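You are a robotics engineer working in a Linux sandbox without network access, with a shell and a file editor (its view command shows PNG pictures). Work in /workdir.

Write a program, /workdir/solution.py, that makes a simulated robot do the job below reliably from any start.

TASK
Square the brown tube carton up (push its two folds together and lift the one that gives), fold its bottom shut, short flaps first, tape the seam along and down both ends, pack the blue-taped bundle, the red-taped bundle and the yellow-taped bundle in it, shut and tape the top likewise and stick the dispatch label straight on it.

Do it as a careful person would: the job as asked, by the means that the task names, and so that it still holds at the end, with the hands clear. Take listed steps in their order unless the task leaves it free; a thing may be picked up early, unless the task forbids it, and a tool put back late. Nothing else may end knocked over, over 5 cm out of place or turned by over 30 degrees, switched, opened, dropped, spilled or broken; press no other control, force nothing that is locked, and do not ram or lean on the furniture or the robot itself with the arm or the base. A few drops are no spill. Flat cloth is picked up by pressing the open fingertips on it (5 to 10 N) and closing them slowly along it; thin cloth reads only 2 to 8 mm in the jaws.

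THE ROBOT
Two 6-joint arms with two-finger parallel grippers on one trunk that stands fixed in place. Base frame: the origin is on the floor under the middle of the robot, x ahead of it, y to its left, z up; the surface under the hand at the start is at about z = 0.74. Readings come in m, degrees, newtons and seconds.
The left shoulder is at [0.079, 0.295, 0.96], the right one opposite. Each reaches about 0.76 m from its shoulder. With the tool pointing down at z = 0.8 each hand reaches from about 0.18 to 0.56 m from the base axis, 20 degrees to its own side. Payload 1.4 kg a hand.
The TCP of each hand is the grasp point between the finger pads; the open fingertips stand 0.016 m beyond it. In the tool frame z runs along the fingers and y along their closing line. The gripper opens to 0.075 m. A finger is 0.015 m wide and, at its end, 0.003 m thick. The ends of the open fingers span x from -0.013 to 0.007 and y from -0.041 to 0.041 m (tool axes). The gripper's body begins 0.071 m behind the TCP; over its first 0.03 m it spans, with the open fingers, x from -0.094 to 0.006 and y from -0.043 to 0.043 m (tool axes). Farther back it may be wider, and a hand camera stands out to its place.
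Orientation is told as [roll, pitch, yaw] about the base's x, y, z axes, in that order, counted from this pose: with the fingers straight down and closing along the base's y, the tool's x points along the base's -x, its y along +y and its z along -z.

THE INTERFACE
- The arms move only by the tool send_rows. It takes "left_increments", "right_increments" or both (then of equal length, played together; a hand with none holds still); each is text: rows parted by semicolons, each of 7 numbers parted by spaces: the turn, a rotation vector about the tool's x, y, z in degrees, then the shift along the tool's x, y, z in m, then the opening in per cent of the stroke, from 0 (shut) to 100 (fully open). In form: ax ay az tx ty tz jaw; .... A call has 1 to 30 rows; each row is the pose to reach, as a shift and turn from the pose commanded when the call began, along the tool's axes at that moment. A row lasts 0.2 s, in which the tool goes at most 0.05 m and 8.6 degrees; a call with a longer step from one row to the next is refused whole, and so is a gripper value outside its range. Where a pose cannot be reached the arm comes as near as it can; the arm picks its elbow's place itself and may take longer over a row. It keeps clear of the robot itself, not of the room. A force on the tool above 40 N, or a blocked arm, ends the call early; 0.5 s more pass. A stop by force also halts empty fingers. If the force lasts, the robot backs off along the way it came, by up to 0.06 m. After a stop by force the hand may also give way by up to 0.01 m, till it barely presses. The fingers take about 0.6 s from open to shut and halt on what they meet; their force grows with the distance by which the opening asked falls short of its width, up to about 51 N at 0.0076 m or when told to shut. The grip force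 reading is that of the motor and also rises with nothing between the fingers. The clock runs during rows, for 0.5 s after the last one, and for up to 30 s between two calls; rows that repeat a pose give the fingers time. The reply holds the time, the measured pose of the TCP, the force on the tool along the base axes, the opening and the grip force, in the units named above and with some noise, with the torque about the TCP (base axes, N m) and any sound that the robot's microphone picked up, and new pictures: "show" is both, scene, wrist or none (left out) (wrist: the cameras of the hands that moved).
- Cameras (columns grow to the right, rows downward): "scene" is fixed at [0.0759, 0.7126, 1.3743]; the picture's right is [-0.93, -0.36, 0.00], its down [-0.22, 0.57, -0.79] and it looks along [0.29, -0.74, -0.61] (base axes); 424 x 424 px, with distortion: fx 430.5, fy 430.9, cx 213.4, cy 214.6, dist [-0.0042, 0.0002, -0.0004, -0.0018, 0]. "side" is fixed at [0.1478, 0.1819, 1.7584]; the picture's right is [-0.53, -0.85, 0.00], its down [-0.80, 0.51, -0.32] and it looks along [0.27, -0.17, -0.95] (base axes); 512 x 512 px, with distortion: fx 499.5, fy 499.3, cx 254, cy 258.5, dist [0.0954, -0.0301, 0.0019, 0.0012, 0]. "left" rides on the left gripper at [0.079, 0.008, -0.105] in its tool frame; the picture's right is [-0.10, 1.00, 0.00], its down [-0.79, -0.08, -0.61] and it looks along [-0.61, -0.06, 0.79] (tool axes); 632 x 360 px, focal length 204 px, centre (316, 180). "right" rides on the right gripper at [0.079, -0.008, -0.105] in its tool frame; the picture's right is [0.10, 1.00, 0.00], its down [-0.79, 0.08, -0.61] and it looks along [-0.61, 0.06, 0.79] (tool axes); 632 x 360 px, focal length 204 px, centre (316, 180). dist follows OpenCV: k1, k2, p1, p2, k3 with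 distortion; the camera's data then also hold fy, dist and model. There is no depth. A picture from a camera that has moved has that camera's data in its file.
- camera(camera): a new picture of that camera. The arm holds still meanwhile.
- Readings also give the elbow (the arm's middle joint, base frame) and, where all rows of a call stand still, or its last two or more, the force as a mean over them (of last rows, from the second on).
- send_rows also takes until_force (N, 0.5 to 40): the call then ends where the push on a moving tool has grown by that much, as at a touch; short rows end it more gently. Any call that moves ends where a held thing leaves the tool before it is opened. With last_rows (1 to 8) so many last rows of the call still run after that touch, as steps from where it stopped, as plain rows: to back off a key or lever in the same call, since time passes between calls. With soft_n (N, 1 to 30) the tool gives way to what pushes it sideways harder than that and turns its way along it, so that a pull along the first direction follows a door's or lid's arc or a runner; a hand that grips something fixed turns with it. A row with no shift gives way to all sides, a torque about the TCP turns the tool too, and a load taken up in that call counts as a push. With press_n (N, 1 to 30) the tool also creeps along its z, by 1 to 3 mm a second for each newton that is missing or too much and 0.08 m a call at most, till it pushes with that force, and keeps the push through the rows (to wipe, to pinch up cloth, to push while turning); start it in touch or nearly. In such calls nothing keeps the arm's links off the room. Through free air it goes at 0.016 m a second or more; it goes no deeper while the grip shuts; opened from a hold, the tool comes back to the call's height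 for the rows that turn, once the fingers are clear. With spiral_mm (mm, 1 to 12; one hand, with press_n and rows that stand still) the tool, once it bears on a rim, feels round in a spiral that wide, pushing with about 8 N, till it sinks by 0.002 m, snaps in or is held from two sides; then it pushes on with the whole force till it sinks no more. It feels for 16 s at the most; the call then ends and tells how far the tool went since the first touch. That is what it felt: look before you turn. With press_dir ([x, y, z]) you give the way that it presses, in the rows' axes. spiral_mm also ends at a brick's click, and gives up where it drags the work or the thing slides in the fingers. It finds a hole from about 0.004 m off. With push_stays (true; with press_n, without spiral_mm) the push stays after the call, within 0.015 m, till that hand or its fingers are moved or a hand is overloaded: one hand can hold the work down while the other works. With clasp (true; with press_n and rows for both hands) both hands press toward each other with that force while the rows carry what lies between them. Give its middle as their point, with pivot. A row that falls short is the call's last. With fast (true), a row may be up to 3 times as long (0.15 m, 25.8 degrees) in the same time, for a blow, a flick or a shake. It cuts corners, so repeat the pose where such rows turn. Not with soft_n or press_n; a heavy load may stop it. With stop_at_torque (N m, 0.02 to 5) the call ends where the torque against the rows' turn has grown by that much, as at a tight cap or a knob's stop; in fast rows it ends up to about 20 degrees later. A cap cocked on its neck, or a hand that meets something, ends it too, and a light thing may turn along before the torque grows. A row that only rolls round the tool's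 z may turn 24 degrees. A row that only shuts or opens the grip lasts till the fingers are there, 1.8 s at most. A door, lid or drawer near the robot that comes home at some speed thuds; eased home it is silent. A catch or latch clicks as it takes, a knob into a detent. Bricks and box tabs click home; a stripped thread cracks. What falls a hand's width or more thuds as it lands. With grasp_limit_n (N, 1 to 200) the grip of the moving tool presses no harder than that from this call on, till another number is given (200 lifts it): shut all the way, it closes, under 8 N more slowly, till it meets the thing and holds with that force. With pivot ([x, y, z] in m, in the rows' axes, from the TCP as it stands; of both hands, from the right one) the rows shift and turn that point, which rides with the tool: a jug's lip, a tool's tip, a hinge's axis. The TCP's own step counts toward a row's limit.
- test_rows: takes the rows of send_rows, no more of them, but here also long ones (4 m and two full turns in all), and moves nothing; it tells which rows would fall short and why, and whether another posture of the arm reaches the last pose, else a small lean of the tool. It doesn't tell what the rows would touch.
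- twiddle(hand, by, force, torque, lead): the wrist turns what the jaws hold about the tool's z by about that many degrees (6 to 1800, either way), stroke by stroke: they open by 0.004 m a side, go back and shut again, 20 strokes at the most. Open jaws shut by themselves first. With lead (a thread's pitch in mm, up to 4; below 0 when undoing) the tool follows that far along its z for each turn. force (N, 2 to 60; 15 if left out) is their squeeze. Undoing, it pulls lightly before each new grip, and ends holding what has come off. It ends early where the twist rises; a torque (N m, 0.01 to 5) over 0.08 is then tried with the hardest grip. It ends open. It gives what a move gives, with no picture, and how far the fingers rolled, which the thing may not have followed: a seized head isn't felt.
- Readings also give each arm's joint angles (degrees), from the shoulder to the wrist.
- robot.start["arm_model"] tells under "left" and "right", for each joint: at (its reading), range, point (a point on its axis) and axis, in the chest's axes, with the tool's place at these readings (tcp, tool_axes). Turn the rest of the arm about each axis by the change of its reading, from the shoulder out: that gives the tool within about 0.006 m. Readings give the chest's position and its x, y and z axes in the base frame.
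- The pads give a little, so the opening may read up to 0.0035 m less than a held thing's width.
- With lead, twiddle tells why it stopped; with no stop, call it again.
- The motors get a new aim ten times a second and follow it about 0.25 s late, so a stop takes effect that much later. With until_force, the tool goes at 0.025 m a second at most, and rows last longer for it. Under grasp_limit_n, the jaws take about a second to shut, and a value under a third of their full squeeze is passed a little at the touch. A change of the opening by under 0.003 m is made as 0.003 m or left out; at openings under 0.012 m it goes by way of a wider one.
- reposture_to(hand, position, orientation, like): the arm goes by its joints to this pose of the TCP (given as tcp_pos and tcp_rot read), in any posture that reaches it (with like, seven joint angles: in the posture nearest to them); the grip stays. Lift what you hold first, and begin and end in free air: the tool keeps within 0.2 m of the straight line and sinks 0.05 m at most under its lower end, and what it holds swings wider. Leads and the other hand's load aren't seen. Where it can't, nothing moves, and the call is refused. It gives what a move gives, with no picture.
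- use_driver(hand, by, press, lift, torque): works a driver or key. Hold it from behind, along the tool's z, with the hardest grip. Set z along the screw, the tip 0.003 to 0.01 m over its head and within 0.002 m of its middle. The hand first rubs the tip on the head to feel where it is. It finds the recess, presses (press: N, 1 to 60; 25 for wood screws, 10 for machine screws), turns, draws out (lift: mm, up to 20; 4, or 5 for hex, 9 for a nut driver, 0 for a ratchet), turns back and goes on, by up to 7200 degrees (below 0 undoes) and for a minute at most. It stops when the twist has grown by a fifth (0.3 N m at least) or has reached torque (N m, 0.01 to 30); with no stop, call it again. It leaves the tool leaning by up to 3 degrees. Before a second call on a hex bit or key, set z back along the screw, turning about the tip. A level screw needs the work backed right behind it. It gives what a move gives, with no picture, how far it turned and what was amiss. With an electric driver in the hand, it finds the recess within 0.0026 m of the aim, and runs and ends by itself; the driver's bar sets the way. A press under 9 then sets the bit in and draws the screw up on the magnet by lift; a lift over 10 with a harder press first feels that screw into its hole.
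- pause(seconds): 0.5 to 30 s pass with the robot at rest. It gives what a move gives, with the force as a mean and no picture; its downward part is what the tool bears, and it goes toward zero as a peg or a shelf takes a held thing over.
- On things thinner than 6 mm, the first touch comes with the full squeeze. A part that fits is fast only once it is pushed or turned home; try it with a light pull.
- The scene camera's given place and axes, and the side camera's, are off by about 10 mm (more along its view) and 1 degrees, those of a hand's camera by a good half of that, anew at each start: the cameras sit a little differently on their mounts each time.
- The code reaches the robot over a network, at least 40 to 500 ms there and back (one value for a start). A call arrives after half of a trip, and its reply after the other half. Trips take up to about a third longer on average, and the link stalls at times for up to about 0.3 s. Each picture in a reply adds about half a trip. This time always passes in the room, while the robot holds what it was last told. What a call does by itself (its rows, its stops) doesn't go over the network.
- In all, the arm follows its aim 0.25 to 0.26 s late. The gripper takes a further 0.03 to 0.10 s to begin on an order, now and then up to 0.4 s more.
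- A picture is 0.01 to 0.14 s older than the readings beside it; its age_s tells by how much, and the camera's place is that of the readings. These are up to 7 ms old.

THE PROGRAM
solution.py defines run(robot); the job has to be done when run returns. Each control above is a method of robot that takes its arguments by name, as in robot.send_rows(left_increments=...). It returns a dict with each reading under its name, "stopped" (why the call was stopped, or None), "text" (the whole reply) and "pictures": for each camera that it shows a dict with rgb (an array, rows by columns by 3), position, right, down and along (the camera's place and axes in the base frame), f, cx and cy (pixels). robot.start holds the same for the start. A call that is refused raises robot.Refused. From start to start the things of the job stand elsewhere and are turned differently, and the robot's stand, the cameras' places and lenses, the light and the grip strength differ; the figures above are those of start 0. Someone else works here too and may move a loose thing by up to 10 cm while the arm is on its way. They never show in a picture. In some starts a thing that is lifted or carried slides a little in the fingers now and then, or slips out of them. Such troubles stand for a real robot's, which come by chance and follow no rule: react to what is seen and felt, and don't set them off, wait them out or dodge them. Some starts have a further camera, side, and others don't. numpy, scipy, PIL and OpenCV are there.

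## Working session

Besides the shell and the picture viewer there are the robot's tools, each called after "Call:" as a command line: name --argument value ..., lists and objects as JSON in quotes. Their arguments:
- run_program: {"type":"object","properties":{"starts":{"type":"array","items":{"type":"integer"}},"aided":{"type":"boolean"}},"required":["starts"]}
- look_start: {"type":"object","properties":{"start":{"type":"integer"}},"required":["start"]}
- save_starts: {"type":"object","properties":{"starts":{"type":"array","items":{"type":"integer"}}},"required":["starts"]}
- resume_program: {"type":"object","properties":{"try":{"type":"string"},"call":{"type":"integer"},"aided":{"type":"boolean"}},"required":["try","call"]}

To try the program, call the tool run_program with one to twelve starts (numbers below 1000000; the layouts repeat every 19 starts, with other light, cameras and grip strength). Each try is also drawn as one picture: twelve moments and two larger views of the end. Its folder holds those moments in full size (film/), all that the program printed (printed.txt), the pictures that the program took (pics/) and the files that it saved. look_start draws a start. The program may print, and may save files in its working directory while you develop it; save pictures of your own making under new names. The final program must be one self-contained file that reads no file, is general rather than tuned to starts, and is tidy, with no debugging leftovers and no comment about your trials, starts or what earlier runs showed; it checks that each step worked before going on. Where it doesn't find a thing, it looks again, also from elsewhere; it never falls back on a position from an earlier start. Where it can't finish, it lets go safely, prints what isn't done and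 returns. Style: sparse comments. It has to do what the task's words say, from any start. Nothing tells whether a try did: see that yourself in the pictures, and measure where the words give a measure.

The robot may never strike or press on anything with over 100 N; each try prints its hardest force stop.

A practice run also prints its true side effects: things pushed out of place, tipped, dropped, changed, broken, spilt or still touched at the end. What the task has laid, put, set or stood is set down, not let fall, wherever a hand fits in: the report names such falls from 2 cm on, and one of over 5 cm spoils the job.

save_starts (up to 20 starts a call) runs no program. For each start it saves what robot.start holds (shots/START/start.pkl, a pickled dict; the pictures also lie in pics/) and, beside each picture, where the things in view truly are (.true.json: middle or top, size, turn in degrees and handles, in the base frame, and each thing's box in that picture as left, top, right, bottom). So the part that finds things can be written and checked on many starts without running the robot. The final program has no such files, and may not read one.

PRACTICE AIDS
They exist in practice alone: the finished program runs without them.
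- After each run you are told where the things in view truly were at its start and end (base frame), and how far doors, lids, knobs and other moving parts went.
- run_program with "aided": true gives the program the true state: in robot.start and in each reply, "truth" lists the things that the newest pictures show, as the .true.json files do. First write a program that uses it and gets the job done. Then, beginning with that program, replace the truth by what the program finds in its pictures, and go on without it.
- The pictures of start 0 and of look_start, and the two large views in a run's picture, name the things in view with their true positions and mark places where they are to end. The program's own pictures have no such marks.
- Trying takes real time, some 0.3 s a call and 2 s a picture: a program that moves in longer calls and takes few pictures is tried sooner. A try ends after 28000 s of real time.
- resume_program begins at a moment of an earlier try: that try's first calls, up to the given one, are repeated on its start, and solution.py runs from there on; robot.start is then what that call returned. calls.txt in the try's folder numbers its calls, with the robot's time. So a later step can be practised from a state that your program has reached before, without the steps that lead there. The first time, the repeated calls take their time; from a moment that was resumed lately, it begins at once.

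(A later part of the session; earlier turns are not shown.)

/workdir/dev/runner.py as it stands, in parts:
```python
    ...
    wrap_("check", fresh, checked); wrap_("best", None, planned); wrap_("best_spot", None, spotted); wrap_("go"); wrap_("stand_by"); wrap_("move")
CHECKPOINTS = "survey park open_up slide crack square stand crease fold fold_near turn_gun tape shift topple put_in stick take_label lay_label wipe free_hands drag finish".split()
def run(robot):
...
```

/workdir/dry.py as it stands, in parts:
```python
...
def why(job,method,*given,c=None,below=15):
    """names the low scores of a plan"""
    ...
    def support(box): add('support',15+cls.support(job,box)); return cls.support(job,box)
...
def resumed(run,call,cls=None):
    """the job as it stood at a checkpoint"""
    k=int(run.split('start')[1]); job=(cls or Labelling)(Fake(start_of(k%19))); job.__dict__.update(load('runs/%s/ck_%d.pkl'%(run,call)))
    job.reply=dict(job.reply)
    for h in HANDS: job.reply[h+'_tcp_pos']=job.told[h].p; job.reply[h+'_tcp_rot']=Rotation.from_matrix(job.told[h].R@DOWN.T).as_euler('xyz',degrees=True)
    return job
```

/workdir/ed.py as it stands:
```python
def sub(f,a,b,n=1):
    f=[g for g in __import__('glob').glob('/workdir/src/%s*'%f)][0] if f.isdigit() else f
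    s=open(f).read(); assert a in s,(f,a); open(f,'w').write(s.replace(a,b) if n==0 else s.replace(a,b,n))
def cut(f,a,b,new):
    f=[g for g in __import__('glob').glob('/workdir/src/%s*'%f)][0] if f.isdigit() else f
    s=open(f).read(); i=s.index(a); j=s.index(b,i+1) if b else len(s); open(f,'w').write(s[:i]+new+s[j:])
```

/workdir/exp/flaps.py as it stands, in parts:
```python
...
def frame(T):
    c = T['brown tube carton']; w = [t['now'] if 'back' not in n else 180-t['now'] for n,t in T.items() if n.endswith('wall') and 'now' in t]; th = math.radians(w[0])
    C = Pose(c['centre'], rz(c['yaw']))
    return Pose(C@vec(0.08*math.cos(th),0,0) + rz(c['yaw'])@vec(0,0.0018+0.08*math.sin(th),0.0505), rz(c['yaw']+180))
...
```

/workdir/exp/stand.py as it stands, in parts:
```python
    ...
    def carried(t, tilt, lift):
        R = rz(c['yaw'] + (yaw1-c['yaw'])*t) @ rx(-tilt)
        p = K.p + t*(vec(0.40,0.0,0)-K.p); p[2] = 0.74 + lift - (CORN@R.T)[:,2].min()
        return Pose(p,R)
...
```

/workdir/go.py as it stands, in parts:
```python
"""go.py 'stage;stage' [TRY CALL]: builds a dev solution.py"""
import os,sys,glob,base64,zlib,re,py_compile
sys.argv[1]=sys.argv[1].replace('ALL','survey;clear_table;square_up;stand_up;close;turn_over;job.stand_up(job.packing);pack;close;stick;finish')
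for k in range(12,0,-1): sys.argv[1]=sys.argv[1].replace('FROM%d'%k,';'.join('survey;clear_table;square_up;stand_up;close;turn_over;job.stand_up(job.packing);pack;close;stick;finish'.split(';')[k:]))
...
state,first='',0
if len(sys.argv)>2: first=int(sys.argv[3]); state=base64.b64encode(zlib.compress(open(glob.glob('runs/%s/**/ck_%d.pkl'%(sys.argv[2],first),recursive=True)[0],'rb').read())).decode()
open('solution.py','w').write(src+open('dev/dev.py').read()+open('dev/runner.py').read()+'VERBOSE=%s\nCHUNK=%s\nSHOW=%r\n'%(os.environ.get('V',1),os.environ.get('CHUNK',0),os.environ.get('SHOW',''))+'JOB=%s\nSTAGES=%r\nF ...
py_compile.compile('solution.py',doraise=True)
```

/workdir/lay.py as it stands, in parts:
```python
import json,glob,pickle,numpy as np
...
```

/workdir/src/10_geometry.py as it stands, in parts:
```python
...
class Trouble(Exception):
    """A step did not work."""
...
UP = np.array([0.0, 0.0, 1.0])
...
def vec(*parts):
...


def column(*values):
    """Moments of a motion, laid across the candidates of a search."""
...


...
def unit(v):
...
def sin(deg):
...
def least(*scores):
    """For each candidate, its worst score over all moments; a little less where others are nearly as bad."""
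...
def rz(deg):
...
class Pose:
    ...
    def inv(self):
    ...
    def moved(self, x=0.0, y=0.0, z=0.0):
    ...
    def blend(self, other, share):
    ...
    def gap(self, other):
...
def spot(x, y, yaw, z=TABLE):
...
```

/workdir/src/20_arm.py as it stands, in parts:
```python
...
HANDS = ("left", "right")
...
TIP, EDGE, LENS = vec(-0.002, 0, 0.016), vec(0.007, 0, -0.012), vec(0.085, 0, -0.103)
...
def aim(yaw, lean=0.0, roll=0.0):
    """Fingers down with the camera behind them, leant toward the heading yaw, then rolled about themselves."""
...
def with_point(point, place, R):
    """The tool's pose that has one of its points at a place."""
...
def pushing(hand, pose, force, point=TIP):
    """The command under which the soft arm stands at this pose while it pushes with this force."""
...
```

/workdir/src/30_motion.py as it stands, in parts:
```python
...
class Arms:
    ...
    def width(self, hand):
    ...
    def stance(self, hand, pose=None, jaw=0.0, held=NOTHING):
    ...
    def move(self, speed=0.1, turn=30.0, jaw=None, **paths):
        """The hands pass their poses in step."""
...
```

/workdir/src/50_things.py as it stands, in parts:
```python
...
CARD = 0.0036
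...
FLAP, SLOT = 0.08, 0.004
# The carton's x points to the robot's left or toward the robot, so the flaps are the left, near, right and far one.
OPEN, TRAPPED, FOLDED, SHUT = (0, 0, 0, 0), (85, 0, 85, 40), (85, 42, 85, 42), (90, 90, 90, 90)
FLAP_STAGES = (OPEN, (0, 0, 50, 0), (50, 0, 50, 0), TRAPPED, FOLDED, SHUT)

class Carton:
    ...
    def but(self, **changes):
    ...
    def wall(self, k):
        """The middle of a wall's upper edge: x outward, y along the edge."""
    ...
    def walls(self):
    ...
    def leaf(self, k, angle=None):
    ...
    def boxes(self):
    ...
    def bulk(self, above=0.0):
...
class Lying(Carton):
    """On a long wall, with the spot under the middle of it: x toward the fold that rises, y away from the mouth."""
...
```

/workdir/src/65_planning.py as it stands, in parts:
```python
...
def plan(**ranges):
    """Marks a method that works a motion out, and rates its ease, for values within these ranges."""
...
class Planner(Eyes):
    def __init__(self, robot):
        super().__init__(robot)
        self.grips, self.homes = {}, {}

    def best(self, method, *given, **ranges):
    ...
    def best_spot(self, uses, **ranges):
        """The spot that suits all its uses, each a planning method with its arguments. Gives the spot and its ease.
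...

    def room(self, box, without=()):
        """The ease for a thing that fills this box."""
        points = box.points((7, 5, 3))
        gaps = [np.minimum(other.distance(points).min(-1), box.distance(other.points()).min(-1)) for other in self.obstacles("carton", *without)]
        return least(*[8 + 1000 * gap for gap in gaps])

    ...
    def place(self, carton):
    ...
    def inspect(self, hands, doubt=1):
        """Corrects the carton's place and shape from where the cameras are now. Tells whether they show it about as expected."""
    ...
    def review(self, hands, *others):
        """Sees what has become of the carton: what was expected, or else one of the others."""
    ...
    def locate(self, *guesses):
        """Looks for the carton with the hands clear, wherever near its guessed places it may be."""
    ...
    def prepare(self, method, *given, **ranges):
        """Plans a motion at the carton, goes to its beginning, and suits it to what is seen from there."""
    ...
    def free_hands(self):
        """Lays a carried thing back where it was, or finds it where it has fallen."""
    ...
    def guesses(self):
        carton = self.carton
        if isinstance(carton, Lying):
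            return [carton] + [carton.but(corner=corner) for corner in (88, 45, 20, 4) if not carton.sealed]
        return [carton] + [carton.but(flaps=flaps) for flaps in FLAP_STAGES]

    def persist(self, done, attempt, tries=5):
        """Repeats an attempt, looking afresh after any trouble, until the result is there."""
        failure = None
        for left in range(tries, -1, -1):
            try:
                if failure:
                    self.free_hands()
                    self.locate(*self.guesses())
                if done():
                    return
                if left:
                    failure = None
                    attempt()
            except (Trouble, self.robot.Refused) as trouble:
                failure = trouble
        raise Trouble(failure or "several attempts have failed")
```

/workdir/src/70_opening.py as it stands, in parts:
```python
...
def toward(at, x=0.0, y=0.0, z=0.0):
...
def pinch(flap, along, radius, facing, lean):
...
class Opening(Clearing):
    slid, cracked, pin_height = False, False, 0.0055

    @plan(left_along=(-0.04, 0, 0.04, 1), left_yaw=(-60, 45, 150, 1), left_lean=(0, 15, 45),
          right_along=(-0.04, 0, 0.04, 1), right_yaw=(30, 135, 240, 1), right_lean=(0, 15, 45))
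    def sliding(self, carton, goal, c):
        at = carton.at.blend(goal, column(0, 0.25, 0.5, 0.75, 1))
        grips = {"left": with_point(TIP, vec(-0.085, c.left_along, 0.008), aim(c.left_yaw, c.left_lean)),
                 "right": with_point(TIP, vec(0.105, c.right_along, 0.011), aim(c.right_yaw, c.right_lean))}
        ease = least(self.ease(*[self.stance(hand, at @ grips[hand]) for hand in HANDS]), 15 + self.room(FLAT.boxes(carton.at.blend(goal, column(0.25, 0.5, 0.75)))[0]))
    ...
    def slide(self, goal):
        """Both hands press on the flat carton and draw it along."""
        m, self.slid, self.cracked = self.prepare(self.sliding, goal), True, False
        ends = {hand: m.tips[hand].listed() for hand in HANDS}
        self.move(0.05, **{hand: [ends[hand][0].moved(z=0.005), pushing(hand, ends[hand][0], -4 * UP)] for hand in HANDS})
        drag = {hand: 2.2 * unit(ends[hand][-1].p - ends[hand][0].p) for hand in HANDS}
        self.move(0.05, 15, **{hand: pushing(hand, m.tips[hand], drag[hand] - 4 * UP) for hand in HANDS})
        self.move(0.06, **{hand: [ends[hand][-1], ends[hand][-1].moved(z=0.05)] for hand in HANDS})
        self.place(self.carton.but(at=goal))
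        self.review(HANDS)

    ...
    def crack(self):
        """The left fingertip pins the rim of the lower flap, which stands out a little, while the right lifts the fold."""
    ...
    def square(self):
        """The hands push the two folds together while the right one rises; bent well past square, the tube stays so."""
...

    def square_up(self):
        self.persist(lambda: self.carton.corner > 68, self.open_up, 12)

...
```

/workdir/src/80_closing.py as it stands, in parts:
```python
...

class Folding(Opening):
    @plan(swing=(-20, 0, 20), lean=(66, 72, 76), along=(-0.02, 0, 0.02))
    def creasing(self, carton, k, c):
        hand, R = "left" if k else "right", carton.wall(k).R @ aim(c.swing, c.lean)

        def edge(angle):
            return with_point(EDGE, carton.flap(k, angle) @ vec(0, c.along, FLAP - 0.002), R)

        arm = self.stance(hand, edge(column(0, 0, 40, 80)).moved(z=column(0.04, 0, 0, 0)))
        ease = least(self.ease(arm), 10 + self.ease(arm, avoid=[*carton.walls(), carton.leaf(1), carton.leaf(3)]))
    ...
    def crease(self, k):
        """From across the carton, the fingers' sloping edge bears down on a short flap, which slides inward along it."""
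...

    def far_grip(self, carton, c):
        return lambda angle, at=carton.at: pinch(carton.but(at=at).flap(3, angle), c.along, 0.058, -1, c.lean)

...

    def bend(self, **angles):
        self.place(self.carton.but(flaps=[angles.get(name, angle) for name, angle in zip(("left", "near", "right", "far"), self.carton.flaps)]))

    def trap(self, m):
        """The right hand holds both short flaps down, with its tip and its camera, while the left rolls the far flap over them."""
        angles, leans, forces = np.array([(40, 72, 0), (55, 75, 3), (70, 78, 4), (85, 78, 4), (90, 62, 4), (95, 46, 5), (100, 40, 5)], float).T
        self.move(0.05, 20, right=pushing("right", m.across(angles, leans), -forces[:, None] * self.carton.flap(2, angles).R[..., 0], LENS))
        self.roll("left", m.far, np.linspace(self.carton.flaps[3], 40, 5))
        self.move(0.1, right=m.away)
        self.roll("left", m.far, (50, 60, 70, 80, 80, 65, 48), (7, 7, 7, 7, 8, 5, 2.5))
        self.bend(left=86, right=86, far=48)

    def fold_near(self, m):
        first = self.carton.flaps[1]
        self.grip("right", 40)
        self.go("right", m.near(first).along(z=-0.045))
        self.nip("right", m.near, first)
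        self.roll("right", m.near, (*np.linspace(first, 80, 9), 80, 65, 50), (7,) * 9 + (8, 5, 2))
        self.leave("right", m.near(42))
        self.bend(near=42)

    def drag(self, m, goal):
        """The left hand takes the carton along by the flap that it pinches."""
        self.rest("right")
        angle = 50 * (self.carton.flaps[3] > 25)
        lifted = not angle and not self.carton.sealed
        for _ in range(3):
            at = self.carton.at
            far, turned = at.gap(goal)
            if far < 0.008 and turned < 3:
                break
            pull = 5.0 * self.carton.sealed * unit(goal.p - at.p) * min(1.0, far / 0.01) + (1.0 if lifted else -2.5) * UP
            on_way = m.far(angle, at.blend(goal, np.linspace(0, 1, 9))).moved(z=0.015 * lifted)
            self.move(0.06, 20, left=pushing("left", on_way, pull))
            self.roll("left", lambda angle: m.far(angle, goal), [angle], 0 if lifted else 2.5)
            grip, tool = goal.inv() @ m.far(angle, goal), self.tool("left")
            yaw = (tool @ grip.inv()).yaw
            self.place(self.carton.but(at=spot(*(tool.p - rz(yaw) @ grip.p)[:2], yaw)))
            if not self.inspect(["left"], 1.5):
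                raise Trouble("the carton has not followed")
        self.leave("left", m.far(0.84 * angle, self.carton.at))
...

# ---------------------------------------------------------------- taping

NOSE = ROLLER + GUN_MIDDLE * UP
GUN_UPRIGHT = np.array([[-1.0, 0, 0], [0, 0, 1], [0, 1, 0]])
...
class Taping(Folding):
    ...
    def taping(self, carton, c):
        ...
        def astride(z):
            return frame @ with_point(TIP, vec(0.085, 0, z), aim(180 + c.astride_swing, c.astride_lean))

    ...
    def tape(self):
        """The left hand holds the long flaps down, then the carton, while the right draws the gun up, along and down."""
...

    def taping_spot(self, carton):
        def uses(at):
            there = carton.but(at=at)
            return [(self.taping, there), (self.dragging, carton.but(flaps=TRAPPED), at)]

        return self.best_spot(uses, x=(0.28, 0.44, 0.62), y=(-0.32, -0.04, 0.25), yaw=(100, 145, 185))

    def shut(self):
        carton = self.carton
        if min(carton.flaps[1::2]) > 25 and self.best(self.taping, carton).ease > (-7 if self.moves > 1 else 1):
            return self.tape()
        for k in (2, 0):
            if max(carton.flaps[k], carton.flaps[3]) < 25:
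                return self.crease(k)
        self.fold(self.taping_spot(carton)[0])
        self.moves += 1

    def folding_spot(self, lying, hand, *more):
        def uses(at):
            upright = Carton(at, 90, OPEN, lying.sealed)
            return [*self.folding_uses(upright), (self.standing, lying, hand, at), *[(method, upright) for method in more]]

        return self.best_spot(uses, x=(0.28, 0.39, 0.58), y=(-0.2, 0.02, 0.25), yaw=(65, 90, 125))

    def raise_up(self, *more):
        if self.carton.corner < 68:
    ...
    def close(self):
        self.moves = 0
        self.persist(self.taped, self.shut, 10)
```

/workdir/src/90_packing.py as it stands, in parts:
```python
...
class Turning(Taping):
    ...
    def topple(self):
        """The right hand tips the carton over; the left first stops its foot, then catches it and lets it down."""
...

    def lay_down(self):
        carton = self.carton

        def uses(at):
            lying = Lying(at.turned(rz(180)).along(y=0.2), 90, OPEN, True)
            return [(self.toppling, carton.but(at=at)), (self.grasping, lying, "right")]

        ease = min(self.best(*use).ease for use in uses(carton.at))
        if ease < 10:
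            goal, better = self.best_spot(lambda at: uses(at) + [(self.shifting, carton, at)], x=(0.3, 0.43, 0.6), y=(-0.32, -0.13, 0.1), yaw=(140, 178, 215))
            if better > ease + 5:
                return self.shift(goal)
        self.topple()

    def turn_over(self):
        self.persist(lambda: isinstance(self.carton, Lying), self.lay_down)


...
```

```bash
cd /workdir; cat ed.py; cat > /tmp/e.py <<'E'
from ed import *
cut('80','    def far_grip(self','\n\n# ---------------------------------------------------------------- taping','''    def bend(self, **angles):
        self.place(self.carton.but(flaps=[angles.get(name, angle) for name, angle in zip(SIDES, self.carton.flaps)]))

    # ------------------------------------------------------------ the long flaps, pinched

    def pinching(self, carton, k, hand, c, *angles):
        side, first = 1 if (k == 3) == (hand == "left") else -1, carton.flaps[k]

        def grip(angle, at=carton.at):
            return pinch(carton.but(at=at).flap(k, angle), side * c.along, 0.058, -side, c.lean)

        arm = self.stance(hand, grip(column(first, first, *angles)).along(z=column(-0.045, 0, *[0] * len(angles))), 30)
        ease = self.ease(arm, avoid=[carton.leaf(4 - k)], touch=[*carton.walls(), carton.leaf(0), carton.leaf(2)])
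        return SimpleNamespace(ease=ease, k=k, hand=hand, grip=grip, ready={hand: (grip(first).along(z=-0.045), 40)})

    def roll(self, m, angles, down):
        self.move(0.05, 20, **{m.hand: pushing(m.hand, m.grip(vec(*angles), self.carton.at), -np.reshape(down, (-1, 1)) * UP)})
        if not 0.001 < self.width(m.hand) < 0.008:
            raise Trouble("the flap is not in the fingers")

    def nip(self, m):
        self.move(0.06, **{m.hand: m.grip(self.carton.flaps[m.k])})
        self.grip(m.hand, 0)
        self.roll(m, [self.carton.flaps[m.k]], 0)

    def leave(self, m, angle):
        pose = m.grip(angle, self.carton.at)
        self.move(0.05, 20, **{m.hand: pose})
        self.grip(m.hand, 30)
        self.move(0.08, **{m.hand: pose.along(z=-0.045)})
        self.bend(**{SIDES[m.k]: angle})
        self.review([m.hand], *self.guesses())

    @plan(lean=(40, 74, 95), along=(0.07, 0.088, 0.1), swing=(-8, 0, 18))
    def trapping(self, carton, c):
        def across(angle, lean, out=0.0):
            return with_point(LENS, carton.flap(2, angle).moved(z=CARD) @ vec(0.002 + out, -0.015, 0.058), carton.frame.R @ aim(c.swing, lean))

        m = self.pinching(carton, 3, "left", c, 40, 75)
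        m.across, m.away = across, across(90, 46).moved(*np.moveaxis(toward(carton.at, column(0, -0.05), column(0.015, 0.03), column(0.03, 0.1)), -1, 0))
        right = self.stance("right", across(column(40, 70, 100, 100), column(72, 78, 40, 40), column(0.035, 0, 0, 0)))
        m.ease = least(m.ease, 8 + self.ease(self.stance("left", m.grip(column(0, 0, 0, 40))), right), self.ease(self.stance("right", m.away)))
        m.ready["right"] = (across(carton.flaps[2] - 8, 72, 0.03), 0)
        return m

    def trap(self):
        """The right hand holds both short flaps down, with its tip and its camera, while the left rolls the far flap over them."""
        m = self.prepare(self.trapping)
        self.nip(m)
        angles, leans, forces = np.array([(40, 72, 0), (55, 75, 3), (70, 78, 4), (85, 78, 4), (90, 62, 4), (95, 46, 5), (100, 40, 5)], float).T
        self.move(0.05, 20, right=pushing("right", m.across(angles, leans), -forces[:, None] * self.carton.flap(2, angles).R[..., 0], LENS))
        self.roll(m, np.linspace(self.carton.flaps[3], 40, 5), 7)
        self.move(0.1, right=m.away)
        self.roll(m, (50, 60, 70, 75, 75, 60, 45), (7, 8, 9, 9, 9, 5, 2.5))
        self.bend(left=86, right=86)
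        self.leave(m, 35)

    @plan(lean=(20, 74, 95), along=(0.04, 0.088, 0.1))
    def rolling(self, carton, k, hand, c):
        return self.pinching(carton, k, hand, c, 35, 68)

    def roll_in(self, k, hand):
        m = self.prepare(self.rolling, k, hand)
        self.nip(m)
        self.roll(m, (*np.linspace(self.carton.flaps[k], 68, 8), 68, 55, 42), (6, 8, *[9] * 7, 5, 2))
        self.leave(m, 30)

    @plan(lean=(10, 74, 95), along=(0.03, 0.088, 0.1))
    def hauling(self, carton, k, hand, goal, c):
        angle = 48 * (carton.flaps[k] > 15)
        m, on_way = self.pinching(carton, k, hand, c, angle), carton.but(at=carton.at.blend(goal, column(0.25, 0.5, 0.75, 1)))
        arms = self.stance(hand, m.grip(angle, on_way.at)), self.stance(hand, m.grip(carton.flaps[k], goal).along(z=column(0, -0.045)), 30)
        m.ease, m.angle = least(m.ease, *map(self.ease, arms), self.room(on_way.bulk(0.06)), self.support(on_way.bulk()) + 25), angle
        return m

    def haul(self, k, hand, goal):
        """Takes the carton along by a flap; an open tube would be drawn askew, so it is carried."""
        m = self.prepare(self.hauling, k, hand, goal)
        lifted = not m.angle and not self.carton.sealed
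        self.nip(m)
        for _ in range(3):
            at = self.carton.at
            far, turned = at.gap(goal)
            if far < 0.008 and turned < 2.5:
                break
            pull = 5.0 * self.carton.sealed * unit(goal.p - at.p) * min(1.0, far / 0.01) + (1.0 if lifted else -2.5) * UP
            on_way = m.grip(m.angle, at.blend(goal, np.linspace(0, 1, 9))).moved(z=0.015 * lifted)
            self.move(0.06, 20, **{hand: pushing(hand, on_way, pull)})
            self.place(self.carton.but(at=goal))
            self.roll(m, [m.angle], 0 if lifted else 2.5)
            grip, tool, angle = goal.inv() @ m.grip(m.angle, goal), self.tool(hand), self.carton.flaps[k]
            yaw = (tool @ grip.inv()).yaw
            self.place(self.carton.but(at=spot(*(tool.p - rz(yaw) @ grip.p)[:2], yaw)))
            self.bend(**{SIDES[k]: m.angle})
            if not self.inspect([hand], 1.5):
                raise Trouble("the carton has not followed")
            self.bend(**{SIDES[k]: angle})
        self.leave(m, self.carton.flaps[k])

    def stands_well(self, uses, enough=5, **ranges):
        """Tells whether the open carton's spot suits these uses; if not, hauls it to a better one."""
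        eases = {(k, hand): self.best(self.hauling, self.carton, k, hand, self.carton.at).ease for k in (3, 1) for hand in HANDS}
        k, hand = (3, "left") if eases[3, "left"] > 5 else max(eases, key=eases.get)
        return self.well_placed(uses, enough, self.hauling, self.haul, k, hand, **ranges)

    @plan(along=(-0.06, 0, 0.06, 2), left_swing=(-88, 45, 88, 1), right_swing=(-88, 45, 88, 1), left_lean=(15, 40, 70), right_lean=(15, 40, 70))
    def flattening(self, carton, c):
        def tip(hand, share, out=0.0):
            k, along, R = (3, c.along, aim(180 + c.left_swing, c.left_lean)) if hand == "left" else (1, -c.along, aim(180 + c.right_swing, c.right_lean))
            flap = carton.flap(k, carton.flaps[k] + share * (90 - carton.flaps[k]))
            return with_point(TIP, flap @ vec(0.005 + out, along, 0.052), carton.wall(k).R @ R), -flap.R[..., 0]

        arms = [self.stance(hand, tip(hand, column(0, 0, 1), column(0.025, 0, 0))[0]) for hand in HANDS]
        return SimpleNamespace(ease=self.ease(*arms, touch=carton.boxes()), tip=tip, ready={hand: (tip(hand, 0, 0.025)[0], 0) for hand in HANDS})

    def flatten(self):
        """Pressed right down from both sides at once, the long flaps spring back less far."""
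        m = self.prepare(self.flattening)
        shares, forces = column(0, 0.2, 0.4, 0.6, 0.8, 1, 1, 1, 0.7, 0.45, 0.3), column(0, 2.5, 5, 7, 8, 10, 13, 13, 5, 1.5, 0)
        paths = {hand: m.tip(hand, shares) for hand in HANDS}
        self.move(0.05, **{hand: [pushing(hand, pose, forces[..., None] * inward), m.tip(hand, 0.3, 0.035)[0]] for hand, (pose, inward) in paths.items()})
        self.bend(near=50, far=50)
        self.review(HANDS, *self.guesses())

    def folding_uses(self, carton):
        creased = carton.but(at=carton.at.turned(rz(0 if carton.sealed else -5)), flaps=CREASED)
        return [(self.creasing, carton, 2), (self.creasing, carton, 0), (self.trapping, creased)]
''')
sub('50','''OPEN, TRAPPED, FOLDED, SHUT = (0, 0, 0, 0), (85, 0, 85, 40), (85, 42, 85, 42), (90, 90, 90, 90)
FLAP_STAGES = (OPEN, (0, 0, 50, 0), (50, 0, 50, 0), TRAPPED, FOLDED, SHUT)''','''SIDES = ("left", "near", "right", "far")
OPEN, CREASED, TRAPPED, FOLDED, SHUT = (0, 0, 0, 0), (50, 0, 50, 0), (85, 0, 85, 35), (85, 42, 85, 42), (90, 90, 90, 90)
FLAP_STAGES = (OPEN, (0, 0, 50, 0), CREASED, TRAPPED, FOLDED, SHUT)''')
sub('65','''    def room(self, box''','''    def well_placed(self, uses, enough, moving, move, *given, **ranges):
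        """Tells whether the carton's spot suits some uses; if there is a clearly better one, moves it there instead."""
        carton = self.carton
        ease = min(self.best(*use).ease for use in uses(carton))
        if ease < max(enough - 4 * self.moves, -6):
            goal, better = self.best_spot(lambda at: [*uses(carton.but(at=at)), (moving, carton, *given, at)], **ranges)
            if better > ease + 4:
                self.moves += 1
                move(*given, goal)
                return False
        self.moves = 0
        return True

    def room(self, box''')
sub('65','self.grips, self.homes = {}, {}','self.grips, self.homes, self.moves = {}, {}, 0')
cut('65','    def persist(self',None,'''    def persist(self, done, advance, patience=6):
        """Takes step after step, looking afresh after any trouble, until the result is there."""
        troubles, troubled = [], False
        while len(troubles) < patience:
            try:
                if troubled:
                    self.free_hands()
                    self.locate(*self.guesses())
                for _ in range(14):
                    if done():
                        return
                    advance()
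                raise Trouble("the steps lead nowhere")
            except (Trouble, self.robot.Refused) as trouble:
                troubles, troubled = [*troubles, trouble], True
        raise Trouble(troubles[-1])
''')
sub('65','troubles, troubled = [], False','troubles = []')
sub('65','if troubled:','if troubles:')
sub('65','troubles, troubled = [*troubles, trouble], True','troubles.append(trouble)')
cut('80','    def taping_spot(self','    def folding_spot(','''    def shut(self):
        left, near, right, far = self.carton.flaps
        if min(left, right) < 70:
            k = 2 if right < 25 else 0 if left < 25 else None
            if k is not None and far < 15:
                if self.stands_well(lambda carton: [(self.creasing, carton, k)], 0, **FOLDING_SPOTS):
                    self.crease(k)
            elif self.stands_well(lambda carton: [(self.trapping, carton)], 2, **FOLDING_SPOTS):
                self.trap()
        elif min(near, far) < 15:
            k = 1 if near < far else 3
            hand = max(HANDS, key=lambda hand: self.best(self.rolling, self.carton, k, hand).ease)
            if self.stands_well(lambda carton: [(self.rolling, carton, k, hand)], 2, **FOLDING_SPOTS):
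                self.roll_in(k, hand)
        elif self.stands_well(lambda carton: [(self.taping, carton), (self.flattening, carton)], 5, **TAPING_SPOTS):
            self.flatten() if sin(near) + sin(far) < 1.38 else self.tape()

''')
sub('80','''        return self.best_spot(uses, x=(0.28, 0.39, 0.58), y=(-0.2, 0.02, 0.25), yaw=(65, 90, 125))''','''        return self.best_spot(uses, **FOLDING_SPOTS)''')
sub('80','''class Folding(Opening):
''','''FOLDING_SPOTS = dict(x=(0.28, 0.39, 0.58), y=(-0.2, 0.02, 0.25), yaw=(65, 90, 125))
TAPING_SPOTS = dict(x=(0.28, 0.44, 0.62), y=(-0.32, -0.04, 0.25), yaw=(100, 145, 185))


class Folding(Opening):
''')
sub('80','''        self.moves = 0
        self.persist(self.taped, self.shut, 10)''','''        self.persist(self.taped, self.shut, 8)''')
sub('80','''            return frame @ with_point(TIP, vec(0.085, 0, z), aim(180 + c.astride_swing, c.astride_lean))''','''            off_middle = FLAP * (sin(carton.flaps[3]) - sin(carton.flaps[1])) / 2 * np.clip(z / 0.045, 0, 1)
            return frame @ with_point(TIP, vec(0.085, off_middle, z), aim(180 + c.astride_swing, c.astride_lean))''')
cut('70','        carton = self.carton\n        if carton.corner > 15 or self.cracked','    def square_up(','''        x, y, yaw = *self.carton.at.p[:2], self.carton.at.yaw
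        begun = self.carton.corner > 15 or self.cracked

        def uses(carton):
            return [(self.squaring, carton)] + ([] if begun else [(self.cracking, carton), (self.grasping, carton.but(corner=88), "right")])

        if self.well_placed(uses, -6 if begun else 12, self.sliding, self.slide, x=(0.25, x, 0.6), y=(-0.25, y, 0.35), yaw=(yaw - 50, yaw, yaw + 50)):
            self.square() if begun else self.crack()

''')
sub('70','slid, cracked, pin_height = False, False, 0.0055','cracked, pin_height = False, 0.0055')
sub('70','m, self.slid, self.cracked = self.prepare(self.sliding, goal), True, False','m, self.cracked = self.prepare(self.sliding, goal), False')
sub('70','self.open_up, 12)','self.open_up, 10)')
cut('90','    def lay_down(self','    def turn_over(','''    def lay_down(self):
        def uses(carton):
            return [(self.toppling, carton), (self.grasping, Lying(carton.at.turned(rz(180)).along(y=0.2), 90, OPEN, True), "right")]

        if self.well_placed(uses, 10, self.shifting, self.shift, x=(0.3, 0.43, 0.6), y=(-0.32, -0.13, 0.1), yaw=(140, 178, 215)):
            self.topple()

''')
sub('dev/runner.py','crease fold fold_near turn_gun','crease trap roll_in haul flatten turn_gun')
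E
./py /tmp/e.py; cat > /tmp/a.py <<'E'
from dry import *
import dry; dry.PARAMS=0
job=resumed('105_start1',209); c=job.carton
for sealed in (False,True):
  for x,y in ((0.37,0.02),(0.41,0.05)):
    print(sealed,x,y)
    for yaw in (70,80,85,90,95,100,110):
        u=c.but(at=spot(x,y,yaw),sealed=sealed,flaps=CREASED); job.place(u); t=u.but(flaps=TRAPPED)
        print('  ',yaw,why(job,job.trapping,u)[:70].ljust(70),'roll R %.0f L %.0f'%tuple(job.best(job.rolling,t,1,h).ease for h in ('right','left')),'haul %.0f %.0f'%(job.best(job.hauling,u,3,'left',u.at).ease,job.best(job.hauling,t,3,'left',u.at).ease),'flat %.0f'%job.best(job.flattening,u.but(flaps=(85,28,85,35))).ease)
E
./py /tmp/a.py | cut -c1-220
```

```text
def sub(f,a,b,n=1):
    f=[g for g in __import__('glob').glob('/workdir/src/%s*'%f)][0] if f.isdigit() else f
    s=open(f).read(); assert a in s,(f,a); open(f,'w').write(s.replace(a,b) if n==0 else s.replace(a,b,n))
def cut(f,a,b,new):
    f=[g for g in __import__('glob').glob('/workdir/src/%s*'%f)][0] if f.isdigit() else f
    s=open(f).read(); i=s.index(a); j=s.index(b,i+1) if b else len(s); open(f,'w').write(s[:i]+new+s[j:])
False 0.37 0.02
   70 trapping -56 1:Lq4@0=-56 2:Lq4@0=-38 1:Lreach@0=-37 2:apart@3=-32      roll R 19 L -137 haul -45 5 flat 7
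   80 trapping -12 2:apart@3=-13 1:L.11-avoid0@3=-11 1:Lq4@0=-9 1:L.14-touch roll R 25 L -74 haul 24 16 flat 19
   85 trapping -2 1:L.11-avoid0@3=-0 1:Lq4@0=1 2:apart@3=1                   roll R 25 L -7 haul 36 21 flat 22
   90 trapping 15 2:apart@3=12                                               roll R 17 L 13 haul 58 30 flat 23
   95 trapping 19                                                            roll R 12 L 19 haul 68 31 flat 25
   100 trapping 10 2:apart@3=10 1:Lq4@3=12 1:L.11-avoid0@3=13                 roll R -10 L 25 haul 69 34 flat 23
   110 trapping -7 1:Lq4@3=-5 1:L.24-trunk2@3=-4 1:L.11-avoid0@3=-4 2:apart@3 roll R -123 L 30 haul 67 38 flat 23
False 0.41 0.05
   70 trapping -83 1:Lreach@0=-83 1:Lq4@0=-70 2:Lq4@0=-51 2:Lreach@0=-49     roll R 23 L -176 haul -69 3 flat -12
   80 trapping -48 1:Lq4@0=-48 1:Lreach@0=-33 2:apart@3=-32 2:Lq4@0=-30      roll R 30 L -126 haul -38 11 flat 11
   85 trapping -20 1:Lq4@0=-19 2:apart@3=-18 1:L.13-avoid0@3=-16 1:L.14-touc roll R 31 L -89 haul 20 16 flat 16
   90 trapping -3 2:apart@3=-4 1:L.11-avoid0@3=-2 1:Lq4@0=1 1:L.12-touch0@3= roll R 24 L -9 haul 33 22 flat 20
   95 trapping 13 2:apart@3=11 1:L.11-avoid0@3=15                            roll R 14 L 12 haul 52 30 flat 22
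   100 trapping 21                                                            roll R 7 L 18 haul 49 31 flat 23
   110 trapping 7 1:Lq4@3=9 2:apart@3=9 1:L.11-avoid0@3=10                    roll R -161 L 30 haul 38 36 flat 25
True 0.37 0.02
   70 trapping -16 2:apart@3=-17 1:L.14-avoid0@3=-15 1:Lq4@0=-10 1:L.14-touc roll R 5 L -112 haul 15 5 flat 11
   80 trapping 1 1:L.11-avoid0@3=2 1:Lq4@0=4 2:apart@3=6                     roll R 16 L -46 haul 43 16 flat 17
   85 trapping 12 2:apart@3=10 1:Lq4@3=14 1:L.11-avoid0@3=14                 roll R 24 L -4 haul 62 21 flat 19
   90 trapping -13 1:Lq4@3=-13 2:apart@3=15                                  roll R 17 L 17 haul 67 30 flat 19
   95 trapping -36 1:Lq4@3=-36 2:apart@3=-31 1:L.14-avoid0@3=-15 1:L.16-touc roll R 15 L 25 haul 68 31 flat 19
   100 trapping -34 1:Lq4@3=-34 2:apart@3=-30 1:L.14-avoid0@3=-15 1:L.16-touc roll R -7 L 25 haul 69 34 flat 19
   110 trapping -18 2:apart@3=-18 1:Lq4@3=-17 1:L.14-avoid0@3=-15 1:L.16-touc roll R -97 L 17 haul 67 20 flat 18
True 0.41 0.05
   70 trapping -40 1:Lq4@0=-40 2:apart@3=-32 1:Lreach@0=-30 2:Lq4@0=-23      roll R 12 L -155 haul -29 3 flat 9
   80 trapping -12 1:L.13-avoid0@3=-11 2:apart@3=-10 1:L.14-touch0@3=-7 1:L. roll R 23 L -100 haul 21 11 flat 20
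   85 trapping -3 1:L.11-avoid0@3=-2 1:Lq4@0=-1 2:apart@3=4                  roll R 26 L -61 haul 36 16 flat 21
   90 trapping 10 2:apart@3=9 1:L.11-avoid0@3=11 1:Lq4@0=14                  roll R 24 L -7 haul 56 22 flat 21
   95 trapping -1 1:Lq4@3=-1 2:apart@3=15                                    roll R 16 L 15 haul 56 30 flat 21
   100 trapping -26 1:Lq4@3=-26 2:apart@3=-25 1:L.14-avoid0@3=-15 1:L.16-touc roll R 9 L 24 haul 49 31 flat 21
   110 trapping -21 1:Lq4@3=-20 2:apart@3=-20 1:L.14-avoid0@3=-15 1:L.16-touc roll R -137 L 22 haul 38 32 flat 21
```

```bash
cd /workdir; cat > /tmp/e.py <<'E'
from ed import *
sub('80','''def pinching(self, carton, k, hand, c, *angles):''','''def pinching(self, carton, k, hand, c, last):''')
sub('80','''grip(column(first, first, *angles)).along(z=column(-0.045, 0, *[0] * len(angles))), 30)''','''grip(first + column(0, 0, 0.5, 1) * (last - first)).along(z=column(-0.045, 0, 0, 0)), 20)''')
sub('80','swing=(-8, 0, 18))\n    def trapping','swing=(-8, 0, 18), last=(56, 75, 75))\n    def trapping')
sub('80','"left", c, 40, 75)','"left", c, c.last)')
sub('80','self.roll(m, (50, 60, 70, 75, 75, 60, 45), (7, 8, 9, 9, 9, 5, 2.5))','self.roll(m, (*np.linspace(48, m.c.last, 4), m.c.last, 50, 42), (7, 8, 9, 9, 9, 5, 2.5))')
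sub('80','self.leave(m, 35)','self.leave(m, 32)')
sub('80','along=(0.04, 0.088, 0.1))\n    def rolling','along=(0.04, 0.088, 0.1), last=(56, 68, 68))\n    def rolling')
sub('80','hand, c, 35, 68)','hand, c, c.last)')
sub('80','(*np.linspace(self.carton.flaps[k], 68, 8), 68, 55, 42)','(*np.linspace(self.carton.flaps[k], m.c.last, 8), m.c.last, 50, 40)')
E
./py /tmp/e.py; ./py /tmp/a.py | cut -c1-120 | tail -16; python3 go.py 'close' 105_start4 217
```

```text
True 0.37 0.02
   70 trapping -16 2:apart@3=-16 1:Lq4@0=-15 1:L.14-avoid0@3=-13 1:L.14-touc roll R 6 L -88 haul 15 5 flat 11
   80 trapping 1 1:L.11-avoid0@3=2 1:Lq4@0=4 2:apart@3=6                     roll R 16 L -12 haul 43 19 flat 17
   85 trapping 13 2:apart@3=11 1:L.11-avoid0@3=14                            roll R 24 L 3 haul 62 24 flat 19
   90 trapping 21                                                            roll R 17 L 17 haul 67 31 flat 19
   95 trapping 18 2:apart@3=14                                               roll R 16 L 26 haul 68 32 flat 19
   100 trapping 15 2:apart@3=11                                               roll R 3 L 25 haul 69 35 flat 19
   110 trapping 5 2:apart@3=2 1:L.11-avoid0@3=6 1:L.24-trunk2@3=8 1:Lq4@3=9   roll R -63 L 17 haul 67 22 flat 18
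True 0.41 0.05
   70 trapping -40 1:Lq4@0=-40 2:apart@3=-32 1:Lreach@0=-30 2:Lq4@0=-23      roll R 11 L -135 haul -29 3 flat 9
   80 trapping -6 2:apart@3=-9 1:L.11-avoid0@3=-5 1:Lq4@0=-2                 roll R 23 L -72 haul 21 11 flat 20
   85 trapping 2 2:apart@3=1 1:L.11-avoid0@3=3 1:Lq4@0=7                     roll R 26 L -27 haul 36 19 flat 21
   90 trapping 11 2:apart@3=9 1:L.11-avoid0@3=12 1:Lq4@0=14                  roll R 24 L 1 haul 56 24 flat 21
   95 trapping 20                                                            roll R 16 L 17 haul 56 31 flat 21
   100 trapping 18 2:apart@3=14                                               roll R 9 L 25 haul 49 32 flat 21
   110 trapping 13 2:apart@3=10 1:L.11-avoid0@3=15                            roll R -94 L 23 haul 38 33 flat 21
```

```bash
cd /workdir; sed -i 's/yaw=(65, 90, 125))/yaw=(65, 97, 125))/' src/80_closing.py; CHUNK=8 python3 go.py 'close' 105_start4 217
```

```text
(no output)
```

Call:
resume_program --try "105_start4" --call 217 --aided true

```text
start 4: the program ran to its end; ended at 792 s after 236 calls; force stops 0; side effects: none; picture: runs/106_start4/film.png
truly, at the start (base frame, m): brown tube carton middle [0.343, -0.011, 0.742], turned -71.0 degrees; blue-taped bundle middle [0.445, 0.186, 0.758], turned -94.0 degrees; brown tube carton inside top [0.301, -0.025, 0.823], turned -71.0 degrees; red-taped bundle middle [0.477, 0.265, 0.758], turned -89.0 degrees; yellow-taped bundle middle [0.498, 0.382, 0.758], turned 109.0 degrees; dispatch label middle [0.705, -0.185, 0.815], turned -101.0 degrees; brown tube carton front bottom flap middle [0.256, -0.04, 0.742], turned to 0.0 degrees (shut 90.0, open 0.0); brown tube carton left bottom flap middle [0.247,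 -0.001, 0.748], turned to 0.0 degrees (shut 90.0, open 0.0); brown tube carton left wall middle [0.33, 0.027, 0.748], turned to 2.0 degrees (shut 90.0, open 0.0); brown tube carton back bottom flap middle [0.308, -0.192, 0.751], turned to 0.0 degrees (shut 90.0, open 0.0); brown tube carton back wall middle [0.394, -0.162, 0.751], turned to 178.0 degrees (shut 90.0, open 0.0); brown tube carton left top flap middle [0.413, 0.055, 0.748], turned to 0.0 degrees (shut 90.0, open 0.0); brown tube carton front top flap middle [0.429, 0.019, 0.742], turned to 0.0 degrees (shut 90.0, open 0.0); brown tube carton back top flap middle [0.481, -0.133, 0.751], turned to 0.0 degrees (shut 90.0, open 0.0); blue tape gun middle [0.443, -0.398, 0.769], turned 5.0 degrees
truly, at the end (base frame, m): brown tube carton middle [0.423, -0.171, 0.871], turned -24.0 degrees; blue-taped bundle middle [0.421, 0.499, 0.758], turned -107.0 degrees; brown tube carton inside top [0.457, -0.096, 0.916], turned -24.0 degrees; red-taped bundle middle [0.431, 0.582, 0.758], turned -108.0 degrees; yellow-taped bundle middle [0.437, 0.666, 0.758], turned -108.0 degrees; dispatch label middle [0.705, -0.185, 0.815], turned -101.0 degrees; brown tube carton left bottom flap middle [0.383, -0.062, 0.918], turned to 90.0 degrees (shut 90.0, open 0.0); brown tube carton left wall middle [0.346, -0.046, 0.871], turned to 89.9 degrees (shut 90.0, open 0.0); brown tube carton right bottom flap middle [0.531, -0.13, 0.918], turned to 89.9 degrees (shut 90.0, open 0.0); brown tube carton right wall middle [0.568, -0.146, 0.871], turned to 89.9 degrees (shut 90.0, open 0.0); brown tube carton front bottom flap middle [0.44, -0.134, 0.922], turned to 90.1 degrees (shut 90.0, open 0.0); brown tube carton back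 bottom flap middle [0.474, -0.059, 0.922], turned to 90.2 degrees (shut 90.0, open 0.0); blue tape gun middle [0.472, -0.375, 0.769], turned 53.0 degrees; brown tube carton left top flap middle [0.347, -0.046, 0.784], turned to 1.1 degrees (shut 90.0, open 0.0); brown tube carton right top flap middle [0.568, -0.146, 0.784], turned to 0.9 degrees (shut 90.0, open 0.0); brown tube carton back wall middle [0.491, -0.022, 0.871], turned to 90.1 degrees (shut 90.0, open 0.0)
truly, parts that move: brown tube carton front bottom flap turns from 90 (shut) to 0 (open) degrees: 0 at the start, -0.8 to 90.3 on the way, 90.1 at the end; brown tube carton left bottom flap turns from 90 (shut) to 0 (open) degrees: 0 at the start, 0 to 131.9 on the way, 90 at the end; brown tube carton left wall turns from 90 (shut) to 0 (open) degrees: 2 at the start, 2 to 124.3 on the way, 89.9 at the end; brown tube carton back bottom flap turns from 90 (shut) to 0 (open) degrees: 0 at the start, -8.3 to 90.3 on the way, 90.2 at the end; brown tube carton back wall turns from 90 (shut) to 0 (open) degrees: 178 at the start, 55.7 to 178 on the way, 90.1 at the end; brown tube carton left top flap turns from 90 (shut) to 0 (open) degrees: 0 at the start, 0 to 2.4 on the way, 1.1 at the end; brown tube carton front top flap turns from 90 (shut) to 0 (open) degrees: 0 at the start, -0.8 to 3.3 on the way, 0.8 at the end; brown tube carton back top flap turns from 90 (shut) to 0 (open) degrees: 0 at the start, -1.2 to 8.8 on the way, 0.5 at the end
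```

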